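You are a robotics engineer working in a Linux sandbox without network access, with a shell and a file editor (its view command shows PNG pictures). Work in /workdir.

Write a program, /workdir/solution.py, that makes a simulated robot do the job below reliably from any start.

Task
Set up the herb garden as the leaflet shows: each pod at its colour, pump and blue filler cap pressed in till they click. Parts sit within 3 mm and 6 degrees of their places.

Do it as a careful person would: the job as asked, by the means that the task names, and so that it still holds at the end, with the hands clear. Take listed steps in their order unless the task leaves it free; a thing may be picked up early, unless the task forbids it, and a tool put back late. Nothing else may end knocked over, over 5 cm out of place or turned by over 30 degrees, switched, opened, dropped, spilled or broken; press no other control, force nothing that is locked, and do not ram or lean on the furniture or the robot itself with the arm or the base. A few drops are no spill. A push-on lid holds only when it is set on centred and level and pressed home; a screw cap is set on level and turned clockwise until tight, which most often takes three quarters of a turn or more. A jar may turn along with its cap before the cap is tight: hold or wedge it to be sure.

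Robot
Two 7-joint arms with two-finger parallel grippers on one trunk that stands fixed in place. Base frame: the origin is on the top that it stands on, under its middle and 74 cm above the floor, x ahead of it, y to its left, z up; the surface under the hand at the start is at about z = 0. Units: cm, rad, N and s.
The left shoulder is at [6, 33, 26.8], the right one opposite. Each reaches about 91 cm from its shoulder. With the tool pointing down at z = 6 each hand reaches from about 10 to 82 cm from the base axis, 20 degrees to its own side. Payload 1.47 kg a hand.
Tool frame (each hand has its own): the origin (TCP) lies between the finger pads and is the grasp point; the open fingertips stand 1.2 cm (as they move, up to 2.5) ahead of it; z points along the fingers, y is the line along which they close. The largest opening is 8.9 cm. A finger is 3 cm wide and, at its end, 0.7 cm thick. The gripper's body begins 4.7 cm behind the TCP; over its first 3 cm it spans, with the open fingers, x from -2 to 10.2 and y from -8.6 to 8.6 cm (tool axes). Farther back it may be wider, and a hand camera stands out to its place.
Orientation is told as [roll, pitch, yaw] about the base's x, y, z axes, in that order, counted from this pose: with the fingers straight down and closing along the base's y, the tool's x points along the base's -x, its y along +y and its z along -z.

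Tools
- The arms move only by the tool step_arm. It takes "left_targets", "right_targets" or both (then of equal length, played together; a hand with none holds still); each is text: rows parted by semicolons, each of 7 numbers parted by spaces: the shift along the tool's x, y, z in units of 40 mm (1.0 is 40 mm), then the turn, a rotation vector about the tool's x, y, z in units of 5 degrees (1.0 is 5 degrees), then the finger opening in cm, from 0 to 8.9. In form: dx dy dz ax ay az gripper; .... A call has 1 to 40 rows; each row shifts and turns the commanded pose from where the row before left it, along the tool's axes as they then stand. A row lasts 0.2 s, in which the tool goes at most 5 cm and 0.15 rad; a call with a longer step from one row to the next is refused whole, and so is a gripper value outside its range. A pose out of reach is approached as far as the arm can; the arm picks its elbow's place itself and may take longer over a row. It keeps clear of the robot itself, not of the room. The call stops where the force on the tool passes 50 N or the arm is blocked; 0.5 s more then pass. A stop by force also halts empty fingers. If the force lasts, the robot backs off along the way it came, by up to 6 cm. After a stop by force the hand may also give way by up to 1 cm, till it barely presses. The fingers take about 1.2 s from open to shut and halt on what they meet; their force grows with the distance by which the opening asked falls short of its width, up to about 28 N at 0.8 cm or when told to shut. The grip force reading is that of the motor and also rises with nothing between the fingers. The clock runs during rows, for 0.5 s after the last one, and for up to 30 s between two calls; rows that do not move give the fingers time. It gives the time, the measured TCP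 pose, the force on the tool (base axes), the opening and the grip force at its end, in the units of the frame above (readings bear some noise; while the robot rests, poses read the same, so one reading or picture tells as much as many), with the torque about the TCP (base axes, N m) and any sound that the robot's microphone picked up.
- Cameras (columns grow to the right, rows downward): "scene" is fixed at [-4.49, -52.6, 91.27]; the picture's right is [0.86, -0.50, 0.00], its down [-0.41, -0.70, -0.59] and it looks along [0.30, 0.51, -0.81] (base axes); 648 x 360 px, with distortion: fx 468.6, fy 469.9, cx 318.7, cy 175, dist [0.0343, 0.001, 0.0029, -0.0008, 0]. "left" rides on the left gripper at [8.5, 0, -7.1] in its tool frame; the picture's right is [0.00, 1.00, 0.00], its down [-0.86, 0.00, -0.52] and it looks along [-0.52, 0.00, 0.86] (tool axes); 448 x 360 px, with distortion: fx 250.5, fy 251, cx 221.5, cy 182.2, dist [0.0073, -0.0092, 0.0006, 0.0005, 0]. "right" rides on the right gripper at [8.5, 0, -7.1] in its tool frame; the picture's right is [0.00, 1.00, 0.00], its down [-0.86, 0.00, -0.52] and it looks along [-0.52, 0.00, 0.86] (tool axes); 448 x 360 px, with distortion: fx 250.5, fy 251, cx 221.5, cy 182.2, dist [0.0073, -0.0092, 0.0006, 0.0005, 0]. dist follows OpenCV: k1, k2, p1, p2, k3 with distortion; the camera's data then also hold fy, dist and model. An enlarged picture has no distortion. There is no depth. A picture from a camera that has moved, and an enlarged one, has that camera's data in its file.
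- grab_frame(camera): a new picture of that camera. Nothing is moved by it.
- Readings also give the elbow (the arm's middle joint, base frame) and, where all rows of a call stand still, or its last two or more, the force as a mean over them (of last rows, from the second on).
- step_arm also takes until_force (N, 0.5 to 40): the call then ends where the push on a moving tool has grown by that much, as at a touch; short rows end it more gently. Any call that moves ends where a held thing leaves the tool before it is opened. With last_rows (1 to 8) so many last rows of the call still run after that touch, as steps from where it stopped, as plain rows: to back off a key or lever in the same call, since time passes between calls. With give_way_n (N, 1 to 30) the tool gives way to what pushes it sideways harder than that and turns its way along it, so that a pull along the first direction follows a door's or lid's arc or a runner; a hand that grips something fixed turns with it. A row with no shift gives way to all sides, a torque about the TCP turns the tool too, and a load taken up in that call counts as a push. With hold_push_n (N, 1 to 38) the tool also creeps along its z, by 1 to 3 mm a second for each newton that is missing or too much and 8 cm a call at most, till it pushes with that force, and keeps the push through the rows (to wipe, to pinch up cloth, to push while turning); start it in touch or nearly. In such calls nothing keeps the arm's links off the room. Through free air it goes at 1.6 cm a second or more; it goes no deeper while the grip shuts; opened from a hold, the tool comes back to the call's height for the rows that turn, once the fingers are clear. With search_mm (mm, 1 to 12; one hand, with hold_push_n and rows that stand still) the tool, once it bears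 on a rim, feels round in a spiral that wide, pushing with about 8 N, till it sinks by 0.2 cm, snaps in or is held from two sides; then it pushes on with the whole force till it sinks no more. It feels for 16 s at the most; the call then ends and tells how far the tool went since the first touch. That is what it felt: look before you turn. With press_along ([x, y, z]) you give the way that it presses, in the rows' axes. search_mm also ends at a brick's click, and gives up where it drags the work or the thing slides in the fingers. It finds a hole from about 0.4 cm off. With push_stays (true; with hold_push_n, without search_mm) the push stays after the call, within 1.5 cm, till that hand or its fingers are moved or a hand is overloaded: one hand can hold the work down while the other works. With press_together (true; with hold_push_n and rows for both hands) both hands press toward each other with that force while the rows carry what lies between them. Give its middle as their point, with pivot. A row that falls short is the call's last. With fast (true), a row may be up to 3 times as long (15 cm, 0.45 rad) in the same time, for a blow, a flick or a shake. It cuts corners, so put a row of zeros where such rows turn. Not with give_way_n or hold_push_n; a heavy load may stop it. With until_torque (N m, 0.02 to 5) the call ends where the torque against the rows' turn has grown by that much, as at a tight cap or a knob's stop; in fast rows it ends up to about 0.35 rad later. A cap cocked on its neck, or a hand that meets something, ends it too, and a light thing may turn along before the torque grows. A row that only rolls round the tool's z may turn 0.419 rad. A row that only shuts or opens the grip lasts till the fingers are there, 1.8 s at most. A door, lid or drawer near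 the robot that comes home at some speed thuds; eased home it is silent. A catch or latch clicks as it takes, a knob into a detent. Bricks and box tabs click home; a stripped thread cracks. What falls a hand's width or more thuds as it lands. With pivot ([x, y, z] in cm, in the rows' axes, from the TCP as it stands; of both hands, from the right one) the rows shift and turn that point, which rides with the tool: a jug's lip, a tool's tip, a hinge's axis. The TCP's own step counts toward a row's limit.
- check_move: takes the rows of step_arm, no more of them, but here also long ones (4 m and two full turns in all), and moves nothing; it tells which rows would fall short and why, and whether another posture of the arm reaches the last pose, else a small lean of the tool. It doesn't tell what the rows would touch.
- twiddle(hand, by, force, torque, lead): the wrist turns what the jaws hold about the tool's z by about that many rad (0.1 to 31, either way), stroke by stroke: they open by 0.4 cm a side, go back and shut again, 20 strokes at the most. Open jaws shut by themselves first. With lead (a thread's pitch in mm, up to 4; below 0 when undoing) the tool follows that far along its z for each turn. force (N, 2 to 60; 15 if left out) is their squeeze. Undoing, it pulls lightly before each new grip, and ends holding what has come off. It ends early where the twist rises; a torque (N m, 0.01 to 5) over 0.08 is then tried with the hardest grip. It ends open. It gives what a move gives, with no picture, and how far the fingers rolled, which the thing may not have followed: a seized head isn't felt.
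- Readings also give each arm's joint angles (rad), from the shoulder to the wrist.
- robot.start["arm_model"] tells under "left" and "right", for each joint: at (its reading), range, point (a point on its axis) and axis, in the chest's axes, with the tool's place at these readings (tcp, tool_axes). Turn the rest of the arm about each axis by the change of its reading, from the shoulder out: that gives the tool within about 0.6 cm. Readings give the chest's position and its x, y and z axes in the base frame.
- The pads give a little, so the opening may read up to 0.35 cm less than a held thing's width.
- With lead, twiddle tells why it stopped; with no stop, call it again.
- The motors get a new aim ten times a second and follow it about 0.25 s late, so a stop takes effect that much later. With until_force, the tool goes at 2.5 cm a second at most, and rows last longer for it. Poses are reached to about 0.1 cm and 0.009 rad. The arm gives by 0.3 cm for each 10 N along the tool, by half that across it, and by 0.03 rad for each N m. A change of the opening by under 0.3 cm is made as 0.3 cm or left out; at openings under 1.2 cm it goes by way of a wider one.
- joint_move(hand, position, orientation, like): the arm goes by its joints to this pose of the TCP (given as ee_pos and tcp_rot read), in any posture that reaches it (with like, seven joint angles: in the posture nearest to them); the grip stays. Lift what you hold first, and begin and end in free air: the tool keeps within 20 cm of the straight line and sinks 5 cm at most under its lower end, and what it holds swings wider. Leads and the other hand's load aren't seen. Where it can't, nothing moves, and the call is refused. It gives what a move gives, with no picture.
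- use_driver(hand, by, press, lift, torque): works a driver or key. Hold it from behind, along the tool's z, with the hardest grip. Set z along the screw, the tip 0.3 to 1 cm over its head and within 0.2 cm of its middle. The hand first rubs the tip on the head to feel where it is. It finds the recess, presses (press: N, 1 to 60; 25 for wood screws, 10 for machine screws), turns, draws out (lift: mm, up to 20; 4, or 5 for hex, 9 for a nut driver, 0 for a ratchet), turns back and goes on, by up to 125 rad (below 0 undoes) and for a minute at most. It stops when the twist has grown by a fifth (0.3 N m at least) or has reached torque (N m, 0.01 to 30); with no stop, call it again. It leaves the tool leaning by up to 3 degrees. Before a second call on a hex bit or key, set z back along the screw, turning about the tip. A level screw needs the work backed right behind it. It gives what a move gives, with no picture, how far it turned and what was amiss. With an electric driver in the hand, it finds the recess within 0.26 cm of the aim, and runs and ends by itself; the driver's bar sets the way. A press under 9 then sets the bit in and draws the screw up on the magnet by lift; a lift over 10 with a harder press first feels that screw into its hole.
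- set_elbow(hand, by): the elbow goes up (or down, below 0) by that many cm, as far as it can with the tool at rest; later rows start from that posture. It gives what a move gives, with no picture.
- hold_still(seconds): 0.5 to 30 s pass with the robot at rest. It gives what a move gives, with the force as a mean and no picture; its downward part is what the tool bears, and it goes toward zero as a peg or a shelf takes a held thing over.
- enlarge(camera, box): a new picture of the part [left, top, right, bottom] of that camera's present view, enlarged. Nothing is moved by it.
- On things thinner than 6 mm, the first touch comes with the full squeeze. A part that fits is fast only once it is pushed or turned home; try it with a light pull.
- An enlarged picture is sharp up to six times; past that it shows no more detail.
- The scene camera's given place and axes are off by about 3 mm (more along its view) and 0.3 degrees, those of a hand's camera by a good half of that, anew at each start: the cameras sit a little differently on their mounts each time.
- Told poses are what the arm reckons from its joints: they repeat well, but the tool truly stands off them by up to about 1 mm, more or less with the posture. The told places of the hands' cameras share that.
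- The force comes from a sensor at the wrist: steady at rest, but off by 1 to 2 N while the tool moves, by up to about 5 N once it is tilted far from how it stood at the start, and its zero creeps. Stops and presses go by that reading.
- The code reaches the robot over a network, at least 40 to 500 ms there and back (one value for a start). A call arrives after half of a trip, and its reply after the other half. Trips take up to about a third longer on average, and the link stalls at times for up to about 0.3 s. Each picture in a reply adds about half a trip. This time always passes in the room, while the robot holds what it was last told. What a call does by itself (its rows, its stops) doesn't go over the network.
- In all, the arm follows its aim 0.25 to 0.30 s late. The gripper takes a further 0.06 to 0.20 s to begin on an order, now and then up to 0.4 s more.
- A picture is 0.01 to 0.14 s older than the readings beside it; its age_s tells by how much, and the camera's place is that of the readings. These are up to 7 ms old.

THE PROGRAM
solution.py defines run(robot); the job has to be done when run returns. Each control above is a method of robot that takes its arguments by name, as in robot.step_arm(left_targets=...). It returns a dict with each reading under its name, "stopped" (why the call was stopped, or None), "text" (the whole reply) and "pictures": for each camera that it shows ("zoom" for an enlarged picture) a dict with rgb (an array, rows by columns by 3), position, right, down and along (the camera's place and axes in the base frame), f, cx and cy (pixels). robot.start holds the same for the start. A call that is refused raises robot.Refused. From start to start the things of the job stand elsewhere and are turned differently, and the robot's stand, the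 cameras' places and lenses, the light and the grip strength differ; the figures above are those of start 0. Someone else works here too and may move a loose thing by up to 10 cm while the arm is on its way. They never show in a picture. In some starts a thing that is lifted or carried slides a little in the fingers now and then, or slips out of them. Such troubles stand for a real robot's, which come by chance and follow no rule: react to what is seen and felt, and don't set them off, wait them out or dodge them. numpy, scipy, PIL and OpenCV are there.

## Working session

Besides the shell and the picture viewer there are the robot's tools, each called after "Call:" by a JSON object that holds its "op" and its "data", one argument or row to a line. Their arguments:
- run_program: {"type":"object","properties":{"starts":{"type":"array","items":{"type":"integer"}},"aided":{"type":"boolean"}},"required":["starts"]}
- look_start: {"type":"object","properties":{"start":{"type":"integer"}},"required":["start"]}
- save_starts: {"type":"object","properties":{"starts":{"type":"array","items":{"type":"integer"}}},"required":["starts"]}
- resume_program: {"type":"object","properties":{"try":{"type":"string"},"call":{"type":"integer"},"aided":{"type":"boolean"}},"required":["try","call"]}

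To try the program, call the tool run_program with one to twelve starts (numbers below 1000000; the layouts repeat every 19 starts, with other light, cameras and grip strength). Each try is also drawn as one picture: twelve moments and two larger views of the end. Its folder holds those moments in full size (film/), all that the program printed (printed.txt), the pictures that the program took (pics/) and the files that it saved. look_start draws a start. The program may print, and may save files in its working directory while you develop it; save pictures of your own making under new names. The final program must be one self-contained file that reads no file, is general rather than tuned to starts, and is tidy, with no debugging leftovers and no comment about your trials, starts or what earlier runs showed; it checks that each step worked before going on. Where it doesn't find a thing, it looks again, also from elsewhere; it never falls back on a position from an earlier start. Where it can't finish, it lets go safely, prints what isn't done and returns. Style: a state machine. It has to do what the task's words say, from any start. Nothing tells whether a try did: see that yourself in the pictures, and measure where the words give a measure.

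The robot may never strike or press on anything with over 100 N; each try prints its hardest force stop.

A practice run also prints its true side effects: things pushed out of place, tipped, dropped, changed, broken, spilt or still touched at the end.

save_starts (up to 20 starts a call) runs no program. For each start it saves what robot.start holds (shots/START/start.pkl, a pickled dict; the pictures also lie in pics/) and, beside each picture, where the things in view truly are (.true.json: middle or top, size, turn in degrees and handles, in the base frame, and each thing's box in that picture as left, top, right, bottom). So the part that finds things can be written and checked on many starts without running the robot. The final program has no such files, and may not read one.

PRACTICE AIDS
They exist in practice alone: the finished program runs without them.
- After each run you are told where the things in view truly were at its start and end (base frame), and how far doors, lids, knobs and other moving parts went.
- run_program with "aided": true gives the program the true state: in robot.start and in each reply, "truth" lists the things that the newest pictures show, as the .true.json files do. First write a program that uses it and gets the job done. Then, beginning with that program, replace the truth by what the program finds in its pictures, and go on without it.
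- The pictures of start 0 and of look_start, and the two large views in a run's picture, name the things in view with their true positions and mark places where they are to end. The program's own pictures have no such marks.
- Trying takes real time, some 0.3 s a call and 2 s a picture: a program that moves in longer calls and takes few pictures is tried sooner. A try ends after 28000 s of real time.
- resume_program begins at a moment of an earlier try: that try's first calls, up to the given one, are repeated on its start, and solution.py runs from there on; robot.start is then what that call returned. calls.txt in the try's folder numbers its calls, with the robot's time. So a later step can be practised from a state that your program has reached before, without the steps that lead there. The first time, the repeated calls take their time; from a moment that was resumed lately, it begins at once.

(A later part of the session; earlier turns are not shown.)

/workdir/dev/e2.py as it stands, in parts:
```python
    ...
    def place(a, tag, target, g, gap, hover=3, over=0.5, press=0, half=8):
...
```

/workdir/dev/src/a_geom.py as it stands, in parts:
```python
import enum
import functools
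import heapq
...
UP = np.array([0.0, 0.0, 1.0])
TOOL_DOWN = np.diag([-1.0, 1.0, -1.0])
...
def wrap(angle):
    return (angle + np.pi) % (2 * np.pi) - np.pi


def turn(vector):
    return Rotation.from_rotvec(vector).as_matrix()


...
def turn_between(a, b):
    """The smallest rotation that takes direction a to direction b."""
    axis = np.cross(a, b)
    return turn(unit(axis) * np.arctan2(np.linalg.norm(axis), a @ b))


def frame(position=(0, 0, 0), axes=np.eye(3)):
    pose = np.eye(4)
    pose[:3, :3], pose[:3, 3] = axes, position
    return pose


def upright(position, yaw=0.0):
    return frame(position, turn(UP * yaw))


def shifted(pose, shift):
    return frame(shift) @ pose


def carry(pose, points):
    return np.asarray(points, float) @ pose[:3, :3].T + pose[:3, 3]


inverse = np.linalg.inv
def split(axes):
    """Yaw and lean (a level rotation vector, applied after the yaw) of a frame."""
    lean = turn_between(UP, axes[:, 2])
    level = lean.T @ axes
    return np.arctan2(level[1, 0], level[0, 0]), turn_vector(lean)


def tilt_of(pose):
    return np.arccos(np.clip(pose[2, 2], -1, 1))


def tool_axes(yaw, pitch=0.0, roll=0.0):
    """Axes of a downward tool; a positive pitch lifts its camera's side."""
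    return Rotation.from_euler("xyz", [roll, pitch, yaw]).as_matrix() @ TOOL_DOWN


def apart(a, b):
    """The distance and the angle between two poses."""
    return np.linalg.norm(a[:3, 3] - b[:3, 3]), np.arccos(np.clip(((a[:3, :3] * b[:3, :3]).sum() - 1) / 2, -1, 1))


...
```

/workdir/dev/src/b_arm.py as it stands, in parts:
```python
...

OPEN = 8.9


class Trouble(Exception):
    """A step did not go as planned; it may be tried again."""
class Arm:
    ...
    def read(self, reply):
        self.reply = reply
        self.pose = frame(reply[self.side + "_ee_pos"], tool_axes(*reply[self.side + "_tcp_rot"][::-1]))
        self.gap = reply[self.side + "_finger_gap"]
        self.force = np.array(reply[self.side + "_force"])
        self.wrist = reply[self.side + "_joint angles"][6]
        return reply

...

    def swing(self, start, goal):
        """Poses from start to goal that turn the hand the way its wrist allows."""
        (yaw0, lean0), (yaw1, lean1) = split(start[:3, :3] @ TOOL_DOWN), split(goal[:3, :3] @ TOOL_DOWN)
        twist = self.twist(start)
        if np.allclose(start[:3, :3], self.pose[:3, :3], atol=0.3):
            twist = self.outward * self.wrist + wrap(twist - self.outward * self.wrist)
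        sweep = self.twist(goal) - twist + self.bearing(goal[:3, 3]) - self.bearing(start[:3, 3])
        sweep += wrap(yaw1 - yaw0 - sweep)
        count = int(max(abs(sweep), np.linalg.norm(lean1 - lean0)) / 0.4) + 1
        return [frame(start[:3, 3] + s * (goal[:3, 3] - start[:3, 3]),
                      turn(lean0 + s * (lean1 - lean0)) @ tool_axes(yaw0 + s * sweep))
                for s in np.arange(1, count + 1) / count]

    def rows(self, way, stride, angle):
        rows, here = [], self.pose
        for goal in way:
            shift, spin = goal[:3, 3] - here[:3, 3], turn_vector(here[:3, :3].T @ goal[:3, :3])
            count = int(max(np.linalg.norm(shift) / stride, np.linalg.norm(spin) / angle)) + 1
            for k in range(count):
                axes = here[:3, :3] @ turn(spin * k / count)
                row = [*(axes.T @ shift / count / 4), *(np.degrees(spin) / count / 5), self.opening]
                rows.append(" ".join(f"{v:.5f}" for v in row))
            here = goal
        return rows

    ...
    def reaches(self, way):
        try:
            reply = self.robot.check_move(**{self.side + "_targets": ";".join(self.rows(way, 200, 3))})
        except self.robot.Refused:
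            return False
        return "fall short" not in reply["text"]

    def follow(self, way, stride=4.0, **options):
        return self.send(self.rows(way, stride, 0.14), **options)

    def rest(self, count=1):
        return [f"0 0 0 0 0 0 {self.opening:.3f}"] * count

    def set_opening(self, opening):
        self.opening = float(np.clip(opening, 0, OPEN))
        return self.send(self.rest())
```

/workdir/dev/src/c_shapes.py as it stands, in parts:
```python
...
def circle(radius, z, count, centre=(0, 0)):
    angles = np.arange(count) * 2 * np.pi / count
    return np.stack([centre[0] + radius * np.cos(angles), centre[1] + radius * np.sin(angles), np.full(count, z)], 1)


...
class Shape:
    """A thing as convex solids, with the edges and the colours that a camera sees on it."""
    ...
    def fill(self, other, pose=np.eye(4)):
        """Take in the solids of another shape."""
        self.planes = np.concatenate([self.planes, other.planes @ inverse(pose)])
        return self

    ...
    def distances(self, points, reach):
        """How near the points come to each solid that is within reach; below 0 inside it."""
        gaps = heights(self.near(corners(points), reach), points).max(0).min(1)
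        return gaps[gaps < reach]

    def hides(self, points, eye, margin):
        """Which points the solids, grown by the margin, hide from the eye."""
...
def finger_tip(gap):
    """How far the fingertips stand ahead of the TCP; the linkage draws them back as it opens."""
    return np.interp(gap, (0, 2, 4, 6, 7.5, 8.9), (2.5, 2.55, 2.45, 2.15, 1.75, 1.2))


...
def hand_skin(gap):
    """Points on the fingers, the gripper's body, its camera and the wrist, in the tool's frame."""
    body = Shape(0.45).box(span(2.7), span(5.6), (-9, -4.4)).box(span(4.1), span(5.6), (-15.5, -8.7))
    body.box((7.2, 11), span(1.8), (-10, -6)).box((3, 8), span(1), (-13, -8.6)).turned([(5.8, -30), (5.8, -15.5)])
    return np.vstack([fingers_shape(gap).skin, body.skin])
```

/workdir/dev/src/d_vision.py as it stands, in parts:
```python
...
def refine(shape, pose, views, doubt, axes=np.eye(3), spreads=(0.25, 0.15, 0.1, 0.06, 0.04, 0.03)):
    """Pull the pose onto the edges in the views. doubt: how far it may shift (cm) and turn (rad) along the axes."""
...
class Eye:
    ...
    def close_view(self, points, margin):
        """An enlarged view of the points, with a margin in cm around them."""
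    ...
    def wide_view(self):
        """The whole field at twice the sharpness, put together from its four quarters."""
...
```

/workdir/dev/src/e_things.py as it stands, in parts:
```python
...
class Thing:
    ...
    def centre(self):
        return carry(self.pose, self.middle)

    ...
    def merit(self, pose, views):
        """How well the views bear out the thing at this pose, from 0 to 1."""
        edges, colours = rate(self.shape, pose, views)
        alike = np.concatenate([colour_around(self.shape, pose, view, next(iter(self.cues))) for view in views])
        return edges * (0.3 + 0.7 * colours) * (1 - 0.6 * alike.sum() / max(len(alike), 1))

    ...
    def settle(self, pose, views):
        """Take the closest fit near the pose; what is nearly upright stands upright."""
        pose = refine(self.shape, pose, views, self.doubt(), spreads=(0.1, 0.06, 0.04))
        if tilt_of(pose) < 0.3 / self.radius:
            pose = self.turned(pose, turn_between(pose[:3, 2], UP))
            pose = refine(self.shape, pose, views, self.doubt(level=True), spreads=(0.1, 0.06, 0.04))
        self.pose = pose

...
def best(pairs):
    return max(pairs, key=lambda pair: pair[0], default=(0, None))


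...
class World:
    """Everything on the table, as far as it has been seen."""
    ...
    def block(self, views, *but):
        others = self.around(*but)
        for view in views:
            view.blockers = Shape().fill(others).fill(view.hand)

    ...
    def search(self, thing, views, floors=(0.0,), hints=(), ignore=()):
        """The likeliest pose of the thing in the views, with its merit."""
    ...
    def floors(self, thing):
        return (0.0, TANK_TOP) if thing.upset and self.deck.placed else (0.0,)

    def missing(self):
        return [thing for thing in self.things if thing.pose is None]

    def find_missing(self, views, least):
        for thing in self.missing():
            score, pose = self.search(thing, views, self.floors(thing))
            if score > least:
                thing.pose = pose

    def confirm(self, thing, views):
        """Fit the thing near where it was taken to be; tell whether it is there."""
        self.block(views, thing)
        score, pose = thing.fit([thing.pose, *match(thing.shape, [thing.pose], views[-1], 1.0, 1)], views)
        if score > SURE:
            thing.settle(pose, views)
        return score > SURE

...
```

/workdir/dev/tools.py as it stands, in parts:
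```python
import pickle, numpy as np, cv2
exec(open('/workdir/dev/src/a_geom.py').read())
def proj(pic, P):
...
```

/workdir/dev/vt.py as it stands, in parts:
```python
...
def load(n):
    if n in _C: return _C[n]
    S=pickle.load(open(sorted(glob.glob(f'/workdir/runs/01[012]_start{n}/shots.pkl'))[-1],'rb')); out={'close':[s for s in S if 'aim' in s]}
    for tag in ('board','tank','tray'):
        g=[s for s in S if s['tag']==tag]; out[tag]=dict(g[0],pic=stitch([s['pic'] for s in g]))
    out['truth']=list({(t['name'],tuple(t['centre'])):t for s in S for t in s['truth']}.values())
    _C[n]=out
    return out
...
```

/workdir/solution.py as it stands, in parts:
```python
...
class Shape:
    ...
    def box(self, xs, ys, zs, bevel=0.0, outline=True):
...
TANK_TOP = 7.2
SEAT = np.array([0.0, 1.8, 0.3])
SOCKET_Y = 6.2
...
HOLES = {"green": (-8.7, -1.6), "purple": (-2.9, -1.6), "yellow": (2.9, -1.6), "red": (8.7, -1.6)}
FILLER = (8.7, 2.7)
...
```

```bash
cd /workdir/dev; python - <<'E'
import re
s=open('src/b_arm.py').read()
old=s[s.index("    def swing(self"):s.index("    def rows(self")]
new='''    def swing(self, start, goal):
        """Poses from start to goal that go round the arm's base and turn the hand the way its wrist allows."""
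        (yaw0, lean0), (yaw1, lean1) = split(start[:3, :3] @ TOOL_DOWN), split(goal[:3, :3] @ TOOL_DOWN)
        polar0, polar1 = (np.array([np.linalg.norm((pose[:3, 3] - self.base)[:2]), self.bearing(pose[:3, 3]), pose[2, 3]])
                          for pose in (start, goal))
        twist = self.twist(start)
        if np.allclose(start[:3, :3], self.pose[:3, :3], atol=0.3):
            twist = self.outward * self.wrist + wrap(twist - self.outward * self.wrist)
        sweep = self.twist(goal) - twist + polar1[1] - polar0[1]
        sweep += wrap(yaw1 - yaw0 - sweep)
        count = int(max(abs(sweep) / 0.5, np.linalg.norm(lean1 - lean0) / 0.4, apart(start, goal)[0] / 7)) + 1
        way = []
        for share in np.arange(1, count + 1) / count:
            radius, bearing, z = polar0 + share * (polar1 - polar0)
            way.append(frame(self.base + [radius * np.cos(bearing), radius * np.sin(bearing), z],
                             turn(lean0 + share * (lean1 - lean0)) @ tool_axes(yaw0 + share * sweep)))
        return way

'''
s=s.replace(old,new)
old=s[s.index("    def follow(self"):s.index("    def rest(self")]
new='''    def follow(self, way, stride=4.0, **options):
        return self.send(self.rows(way, stride, 0.14), **options)

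    def go(self, way, stride=4.0, **options):
        """Follow a way that has to be free."""
        stopped = self.follow(way, stride, **options)["stopped"]
        distance, angle = apart(self.pose, way[-1])
        if stopped or distance > 1.5 or angle > 0.08:
            raise Trouble(f"the {self.side} hand did not get through ({stopped or 'out of reach'})")

    def feel_way(self, pose):
        """Go to a pose among the things: slowly, stopping at a touch, and closely."""
        self.go([pose], 0.5, until_force=TOUCH)
        self.correct(pose)

    def correct(self, pose):
        for _ in range(2):
            distance, angle = apart(self.pose, pose)
            if distance > 0.06 or angle > 0.005:
                self.go([pose])

'''
s=s.replace(old,new).replace("OPEN = 8.9\n","OPEN = 8.9\nTOUCH = 5.0\n")
open('src/b_arm.py','w').write(s)
s=open('src/a_geom.py').read()
s=s.replace("import enum\n","import collections\nimport enum\n")
open('src/a_geom.py','w').write(s)
E
cat > src/f_plan.py <<'E'


# ---------------------------------------------------------------- finding a way for a hand

HOVER = 7.0
CRUISE = 13.0
FINGER_PLAYS = (1.6, 0.9, 0.55, 0.3)

Grip = collections.namedtuple("Grip", "pose width cost")
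Target = collections.namedtuple("Target", "pose cost")


class Slipped(Trouble):
    """The hand has lost what it held."""


def cheapest_first(options, quick_cost, slow_cost, count):
    """The options in the order of their whole cost, whose slow part is only worked out where it matters."""
    heap = [(quick_cost(option), False, k, option) for k, option in enumerate(options)]
    heapq.heapify(heap)
    while count and heap and heap[0][0] < np.inf:
        cost, whole, k, option = heapq.heappop(heap)
        if whole:
            count -= 1
            yield option
        else:
            heapq.heappush(heap, (cost + slow_cost(option), True, k, option))


def crowding(obstacles, points):
    """A cost that grows as the points come near the obstacles and is infinite where they touch."""
    gaps = obstacles.distances(points, 1.5)
    return np.inf if (gaps < 0.08).any() else 0.12 * (1 / gaps - 1 / 1.5).sum()


def drawn_back(pose, distance=HOVER):
    return pose @ frame([0, 0, -distance])


def lifted(pose, skin, height):
    """The pose, raised as far as needed for all of the skin to be above the height."""
    return shifted(pose, UP * max(height - carry(pose, skin)[:, 2].min(), 0))


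def grips_on(part):
    """The ways to hold a part as it lies, with the pads level and the fingers from above."""
    point, bite, widths = part.hold
    if part.turns:
        sides = [(k * np.pi / 2, widths[k % 2]) for k in range(4) if k % 2 < len(widths)]
    else:
        level = np.arctan2(part.pose[2, 1], part.pose[2, 0])
        sides = [(level + k * np.pi / 12, widths[0]) for k in range(24)]
    for (yaw, width), pitch in itertools.product(sides, np.radians(np.arange(-135, 136, 15))):
        axes = tool_axes(yaw, pitch)
        _, closing, pointing = part.pose[2, :3] @ axes
        if abs(closing) < 0.45 and pointing < -0.36:
            for across, back in itertools.product((0, -0.35, 0.35, -0.7, 0.7) if pitch else (0,), (0, 0.5, 1) if pitch else (0,)):
                pose = frame(point, axes) @ frame([across, 0, bite * (1 - back) - finger_tip(width)])
                yield Grip(pose, width, 1.5 * pitch ** 2 + 0.5 * abs(across) + 0.5 * back + closing ** 2)


class Hand(Arm):
    """An arm with its camera, which finds its way among the things on the table."""

    def __init__(self, robot, side, world):
        super().__init__(robot, side)
        self.world, self.eye = world, Eye(self)
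        self.load = self.grip = None
        self.failed_at = []

    def send(self, rows, **options):
        reply = super().send(rows, **options)
        if self.load:
            self.load.pose = self.pose @ inverse(self.grip.pose)
            if self.gap < self.grip.width - 0.6:
                raise Slipped(f"the {self.load.name} slipped out of the fingers")
        return reply

    def skin(self, part=None, grip=None):
        """Points on the hand and on the part that it holds, in the tool's frame."""
        held = [carry(inverse(grip.pose), part.shape.skin)] if part else []
        return np.vstack([hand_skin(6.0 if part else round(self.opening, 1)), *held])

    def strain(self, pose):
        """How awkward a pose is for the arm; those near one at which it has failed count as awkward."""
        lean, twist = np.arccos(np.clip(-pose[2, 2], -1, 1)), abs(self.twist(pose))
        reach = np.linalg.norm((carry(pose, [0, 0, -24]) - self.base)[:2])
        if lean > 1.2 or not 14 < reach < 80:
            return np.inf
        repeats = sum(distance < 6 and angle < 0.7 for distance, angle in (apart(pose, old) for old in self.failed_at))
        return lean ** 2 + 1.5 * max(twist - 1.8, 0) ** 2 + max(21 - reach, 0) ** 2 / 9 + max(reach - 64, 0) ** 2 / 64 + repeats

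    def room(self, pose, width, obstacles):
        """The cost of standing at a pose with the fingers just clear of a part, and their best opening there."""
        costs = [crowding(obstacles, carry(pose, hand_skin(round(width + play, 1)))) for play in FINGER_PLAYS]
        opening = round(width + FINGER_PLAYS[np.argmin(costs)], 1)
        if min(costs) == np.inf or any(crowding(obstacles, carry(drawn_back(pose, distance), hand_skin(opening))) == np.inf
                                       for distance in (HOVER / 3, HOVER)):
            return np.inf, opening
        return min(costs), opening

    def route(self, start, goal, skin, obstacles):
        """A way straight up, across at the lowest height that is clear, and straight down."""
        for height in (CRUISE, 17, 22, 29) if self.world.leaflet.pose is not None else (29,):
            first = lifted(start, skin, height)
            across = [lifted(pose, skin, height) for pose in self.swing(first, lifted(goal, skin, height))]
            if not any(len(obstacles.distances(carry(pose, skin), 1.2)) for pose in across):
                break
        return [first, *across]

    def way_to(self, goal):
        return self.route(self.pose, goal, self.skin(self.load, self.grip), self.world.obstacles(self.load))

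    def travel(self, goal):
        self.go(self.way_to(goal))
        if apart(self.pose, goal)[0] > 1.0:
            self.go([goal], 1.5, until_force=2 * TOUCH) if goal[2, 3] < CRUISE else self.go([goal], 2.5)
        self.correct(goal)

    def park(self):
        position = np.array([24, 52 * self.outward, 33])
        goal = frame(position, tool_axes(self.bearing(position) + np.pi - 1.5 * self.outward))
        if apart(self.pose, goal)[0] > 3:
            self.go(self.way_to(goal))

    def look_at(self, point, distance, yaw=None, but=None):
        """Bring the camera over a point: with a clear sight of it, from about the distance, turned by about the yaw."""
        obstacles, others, mount = self.world.obstacles(), self.world.around(but), self.eye.mount
        views = []
        for farther, heading, pitch in itertools.product((0, 6, 12), np.arange(16) * np.pi / 8, (0.54, 0.27, 0, -0.3)):
            pose = frame(point, tool_axes(heading + (yaw or 0), pitch)) @ frame(-carry(mount, [0, 0, distance + farther]))
            turning = 0.15 * apart(pose, self.pose)[1] if yaw is None else 4 * abs(wrap(heading))
            views.append(Target(pose, farther / 10 + turning + (2 if yaw is None else 12) * (0.54 - pitch)))

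        def hindrance(view):
            hidden = others.hides(point + circle(1.5, 1, 8), carry(view.pose, mount[:3, 3]), 0)
            return np.inf if len(obstacles.distances(carry(view.pose, self.skin()), 2)) else 3 * hidden.mean()

        for view in cheapest_first(views, lambda view: view.cost + self.strain(view.pose), hindrance, 12):
            if self.reaches([*self.way_to(view.pose), view.pose]):
                return self.travel(view.pose)
        raise Trouble(f"the {self.side} hand cannot bring its camera there")

    def good_targets(self, part, grip, targets, count):
        """The targets at which the part can be let go from this grip, the best first."""
        obstacles = self.world.obstacles(part)

        def room(target):
            around = Shape().fill(obstacles).fill(part.shape, target.pose)
            return self.room(target.pose @ grip.pose, grip.width, around)[0]

        return cheapest_first(targets, lambda target: target.cost + self.strain(target.pose @ grip.pose), room, count)

    def way_to_release(self, start, part, grip, target):
        release = target.pose @ grip.pose
        return [*self.route(start, release, self.skin(part, grip), self.world.obstacles(part)), release, drawn_back(release)]

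    def plan_grip(self, part, targets, most_pitch):
        """A grip from which the arm can take the part to one of the targets, or None."""
        obstacles = self.world.obstacles()
        grips = [grip for grip in grips_on(part) if -grip.pose[2, 2] >= np.cos(most_pitch)]
        for grip in cheapest_first(grips, lambda grip: grip.cost + self.strain(part.pose @ grip.pose),
                                   lambda grip: self.room(part.pose @ grip.pose, grip.width, obstacles)[0], 30):
            pose = part.pose @ grip.pose
            way = [*self.way_to(drawn_back(pose)), drawn_back(pose), pose]
            for target in self.good_targets(part, grip, targets, 3):
                if self.reaches(way + self.way_to_release(pose, part, grip, target)):
                    return grip
                if not self.reaches(way):
                    break
        return None

    def plan_target(self, targets):
        """The best target that the arm reaches with what it holds, or None."""
        targets = [Target(pose, cost + 0.2 * apart(pose, self.load.pose)[1]) for pose, cost in targets]
        return next((target for target in self.good_targets(self.load, self.grip, targets, 8)
                     if self.reaches(self.way_to_release(self.pose, self.load, self.grip, target))), None)

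    def take(self, part, grip):
        """Close the fingers on the part; they bring it to their middle."""
        self.set_opening(0)
        self.send(self.rest(2))
        if abs(self.gap - grip.width) > 0.45:
            raise Trouble(f"the fingers missed the {part.name}")
        held = inverse(self.pose) @ part.pose
        held[1, 3] -= carry(held, part.hold[0])[1]
        self.load, self.grip = part, grip._replace(pose=inverse(held))

    def measure_grip(self, view):
        """See how the part sits in the fingers, in which it may have slid or swung; tell whether it could be seen."""
        part, held = self.load, inverse(self.grip.pose)
        self.world.block([view], part)
        pivot, down = carry(held, part.hold[0]), -self.pose[2, :3] * [1, 0, 1]
        fits = []
        for slide, swing in ((0, 0), (0.4, 0), (0.8, 0), (0, -0.2), (0, 0.2)):
            guess = self.pose @ frame(pivot + slide * down, turn([0, swing, 0])) @ frame(-pivot) @ held
            pose = refine(part.shape, guess, [view], (0.15, 0.04, 0.1, 0.03, 0.05, 0.03), self.pose[:3, :3])
            fits.append((part.merit(pose, [view]) * (0.9 if slide or swing else 1), pose))
        score, pose = best(fits)
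        if score > LIKELY:
            part.pose, self.grip = pose, self.grip._replace(pose=inverse(pose) @ self.pose)
        return score > LIKELY

    def let_go(self):
        """Open the fingers no wider than there is room for, and draw them back."""
        _, opening = self.room(self.pose, self.grip.width, self.world.obstacles())
        self.load = None
        self.set_opening(max(opening, self.gap + 0.4))
        self.send(self.rest())
        self.go([drawn_back(self.pose)], 1.0)
E
cat > src/g_job.py <<'E'


# ---------------------------------------------------------------- the job

MOST_FAILURES = 6
FIRST_LOOKS = (("right", 28, -24, -0.5), ("left", 33, 34, 0.5), ("left", 36, 4, 0.0))
MORE_LOOKS = (("right", 36, -6, -1.2), ("left", 38, 44, 1.4), ("right", 32, -38, -1.4), ("right", 22, -18, 2.5),
              ("left", 24, 22, -2.5), ("left", 50, 28, 2.0), ("right", 50, -28, -2.0))


class State(enum.Enum):
    SURVEY, CHOOSE, INSPECT, APPROACH, GRIP, AIM, INSERT, PRESS, CHECK, SET_ASIDE, RECOVER, FINISH, END = range(13)


class Step:
    """A line of the leaflet: one of the parts goes to its seat on the base."""

    def __init__(self, parts, base, seat, depth, drops=(0.0,), tight=False, clicks=False, aside=(0, 0, 0)):
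        """depth: how far the part goes in. drops: from how high it may be let go. tight: it may have to be felt in.
        aside: where it is held, off its seat, for the camera to see the base."""
        self.parts, self.base, self.seat, self.depth, self.drops = parts, base, seat, depth, drops
        self.tight, self.clicks, self.aside = tight, clicks, aside
        self.name, self.part, self.done, self.failures = f"{parts[0].name} on the {base.name}", parts[0], False, 0

    def goal(self):
        return upright(carry(self.base.pose, self.seat), split(self.base.pose[:3, :3])[0])

    def targets(self):
        count = self.part.turns or 24
        return [Target(self.goal() @ upright(UP * drop, k * 2 * np.pi / count), 2 * drop)
                for k in range(count) for drop in self.drops]

    def errors(self, pose):
        """How far a pose of the part is from the seat: sideways, upward, and in its angle."""
        off = inverse(self.goal()) @ pose
        yaw = wrap(split(off[:3, :3])[0] * self.part.turns) / max(self.part.turns, 1)
        x, y, z = carry(off, self.part.middle * UP) - self.part.middle * UP
        return np.hypot(x, y), z, np.hypot(tilt_of(off), yaw)


def leaflet_steps(world):
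    tank, deck = world.tank, world.deck
    return [Step([world.pump], tank, SEAT, 0.5, tight=True, clicks=True),
            Step([deck], tank, (0, 0, TANK_TOP), 0.7, tight=True, aside=(0, -9, 0)),
            *(Step([pod], deck, (*hole, DECK_TOP - BASKET), BASKET, (0, 0.3, 0.6)) for pod, hole in zip(world.pods, HOLES.values())),
            *(Step(world.cones, pod, (0, 0, 0.4), 3.9, (0.7, 1.0, 1.3)) for pod in world.pods),
            *(Step(world.domes, pod, (0, 0, FLANGE_TOP), 1.35, (0, 0.3)) for pod in world.pods),
            Step([world.cap], deck, (*FILLER, DECK_TOP - PLUG), PLUG, tight=True, clicks=True),
            Step([world.post], tank, (0, SOCKET_Y, TANK_TOP - TENON), TENON, tight=True),
            Step([world.hood], world.post, (0, 0, POST_LENGTH - TENON), TENON, tight=True)]


class Job:
    """The state machine. Each state is a method that checks its own work and names the next state."""

    def __init__(self, robot):
        self.robot = robot
        self.world = World([np.array(robot.start["arm_model"][side]["point"][0]) for side in ("left", "right")])
        self.hands = {side: Hand(robot, side, self.world) for side in ("left", "right")}
        self.hand = self.hands["right"]
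        self.steps = leaflet_steps(self.world)
        self.step = self.steps[0]
        self.surveyed = self.clicked = self.to_seat = False
        self.trouble = self.seen = self.grip = self.target = None
        self.origin = None

    def run(self):
        state = State.SURVEY
        while state is not State.END:
            try:
                state = getattr(self, state.name.lower())()
            except (Trouble, self.robot.Refused) as trouble:
                print(f"{self.step.name}: {trouble}")
                self.trouble = trouble
                self.step.failures += 1
                self.step.part.failures += 1
                given_up = state is State.FINISH or self.step.failures > 2 * MOST_FAILURES
                state = State.END if given_up else State.RECOVER
        undone = [step.name for step in self.steps if not step.done]
        print("Not done: " + "; ".join(undone) if undone else "The herb garden is set up.")

    def use(self, side):
        """Work with the hand on this side; the other one gets out of the way."""
        if self.hands[side] is not self.hand:
            self.hand.park()
            self.hand = self.hands[side]
        return self.hand

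    def look_out(self, side, x, y, yaw):
        hand = self.use(side)
        hand.set_opening(OPEN)
        hand.look_at(np.array([x, y, 0.0]), 48, yaw)
        return hand.eye.wide_view()

    def survey(self):
        """Find what is missing: first near where it was, then all over the table, then from further places."""
        world, part, views = self.world, self.step.part, []
        rounds = [FIRST_LOOKS, *([look] for look in MORE_LOOKS)]
        if self.surveyed and part.lost_at is not None:
            rounds.insert(0, [(self.hand.side, *part.lost_at[:2], None)])
        for looks in rounds:
            views += [self.look_out(*look) for look in looks]
            world.take_stock(views[-len(looks):])
            if not world.missing() or self.surveyed and part.pose is not None:
                break
        else:
            world.find_missing(views, LIKELY)
        if world.tank.pose is None or self.surveyed and part.pose is None:
            raise Trouble("it is nowhere to be seen")
        self.surveyed = True
        return State.CHOOSE

    def choose(self):
        step = next((step for step in self.steps if not step.done), None)
        if step is not self.step:
            for hand in self.hands.values():
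                hand.failed_at.clear()
        if step is None or step.failures > MOST_FAILURES:
            return State.FINISH
        self.step = step
        step.part = min((part for part in step.parts if not part.placed), key=lambda part: (part.failures, part.pose is None))
        if step.part.pose is None or not self.surveyed:
            return State.SURVEY
        self.use("left" if step.part.centre()[1] > 0 else "right")
        return State.INSPECT

    def inspect(self):
        """Look closely at the part from above."""
        hand, world, part = self.hand, self.world, self.step.part
        hand.set_opening(OPEN)
        hand.look_at(part.centre(), 18 + 1.4 * part.radius, but=part)
        self.seen = hand.eye.close_view(part.box(), 2.5)
        score, pose = world.search(part, [self.seen], world.floors(part), [part.pose])
        if score < SURE:
            hand.failed_at.append(hand.pose)
            part.lose()
            raise Trouble("it is not where it was")
        world.block([self.seen], part)
        part.settle(pose, [self.seen])
        sideways, height, angle = self.step.errors(part.pose)
        if sideways < 0.3 and abs(height) < 0.4 and angle < 0.1:
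            return State.PRESS if self.step.clicks and not self.clicked else State.CHECK
        return State.APPROACH

    def plan(self):
        """Choose the hand and the grip: straight for the seat if that can be done, else by way of a free place."""
        step, part = self.step, self.step.part
        sides = sorted(self.hands, key=lambda side: side != self.hand.side)
        aims = [(True, step.targets(), 0.35 if step.clicks else 1.2)]
        aims += [(False, self.world.rests_for(part, lying), np.pi) for lying in (False, True)]
        for (self.to_seat, targets, most_pitch), side in itertools.product(aims, sides):
            if np.linalg.norm(part.centre() - self.hands[side].base) < 75:
                self.grip = self.use(side).plan_grip(part, targets, most_pitch)
                if self.grip:
                    return
        raise Trouble("neither hand can get at it")

    def approach(self):
        """Hover over the part and make sure of its place from this second side."""
        world, part = self.world, self.step.part
        self.plan()
        hand, pose = self.hand, part.pose @ self.grip.pose
        hand.set_opening(hand.room(pose, self.grip.width, world.obstacles())[1])
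        hand.travel(drawn_back(pose))
        view = hand.eye.close_view(part.box(), 1.5)
        planned = part.pose
        if not world.confirm(part, [view]) or apart(planned, part.pose)[0] > 1.0:
            hand.failed_at.append(pose)
            raise Trouble("it is no longer where it was")
        world.block([self.seen, view], part)
        part.settle(part.pose, [self.seen, view])
        if not part.turns:
            part.pose = frame(part.pose[:3, 3], turn_between(planned[:3, 2], part.pose[:3, 2]) @ planned[:3, :3])
        return State.GRIP

    def grip(self):
        pass
E
sed -i 's/self\.grip = self\.use/self.hold = self.use/' src/g_job.py; echo
```

```text
(no output)
```

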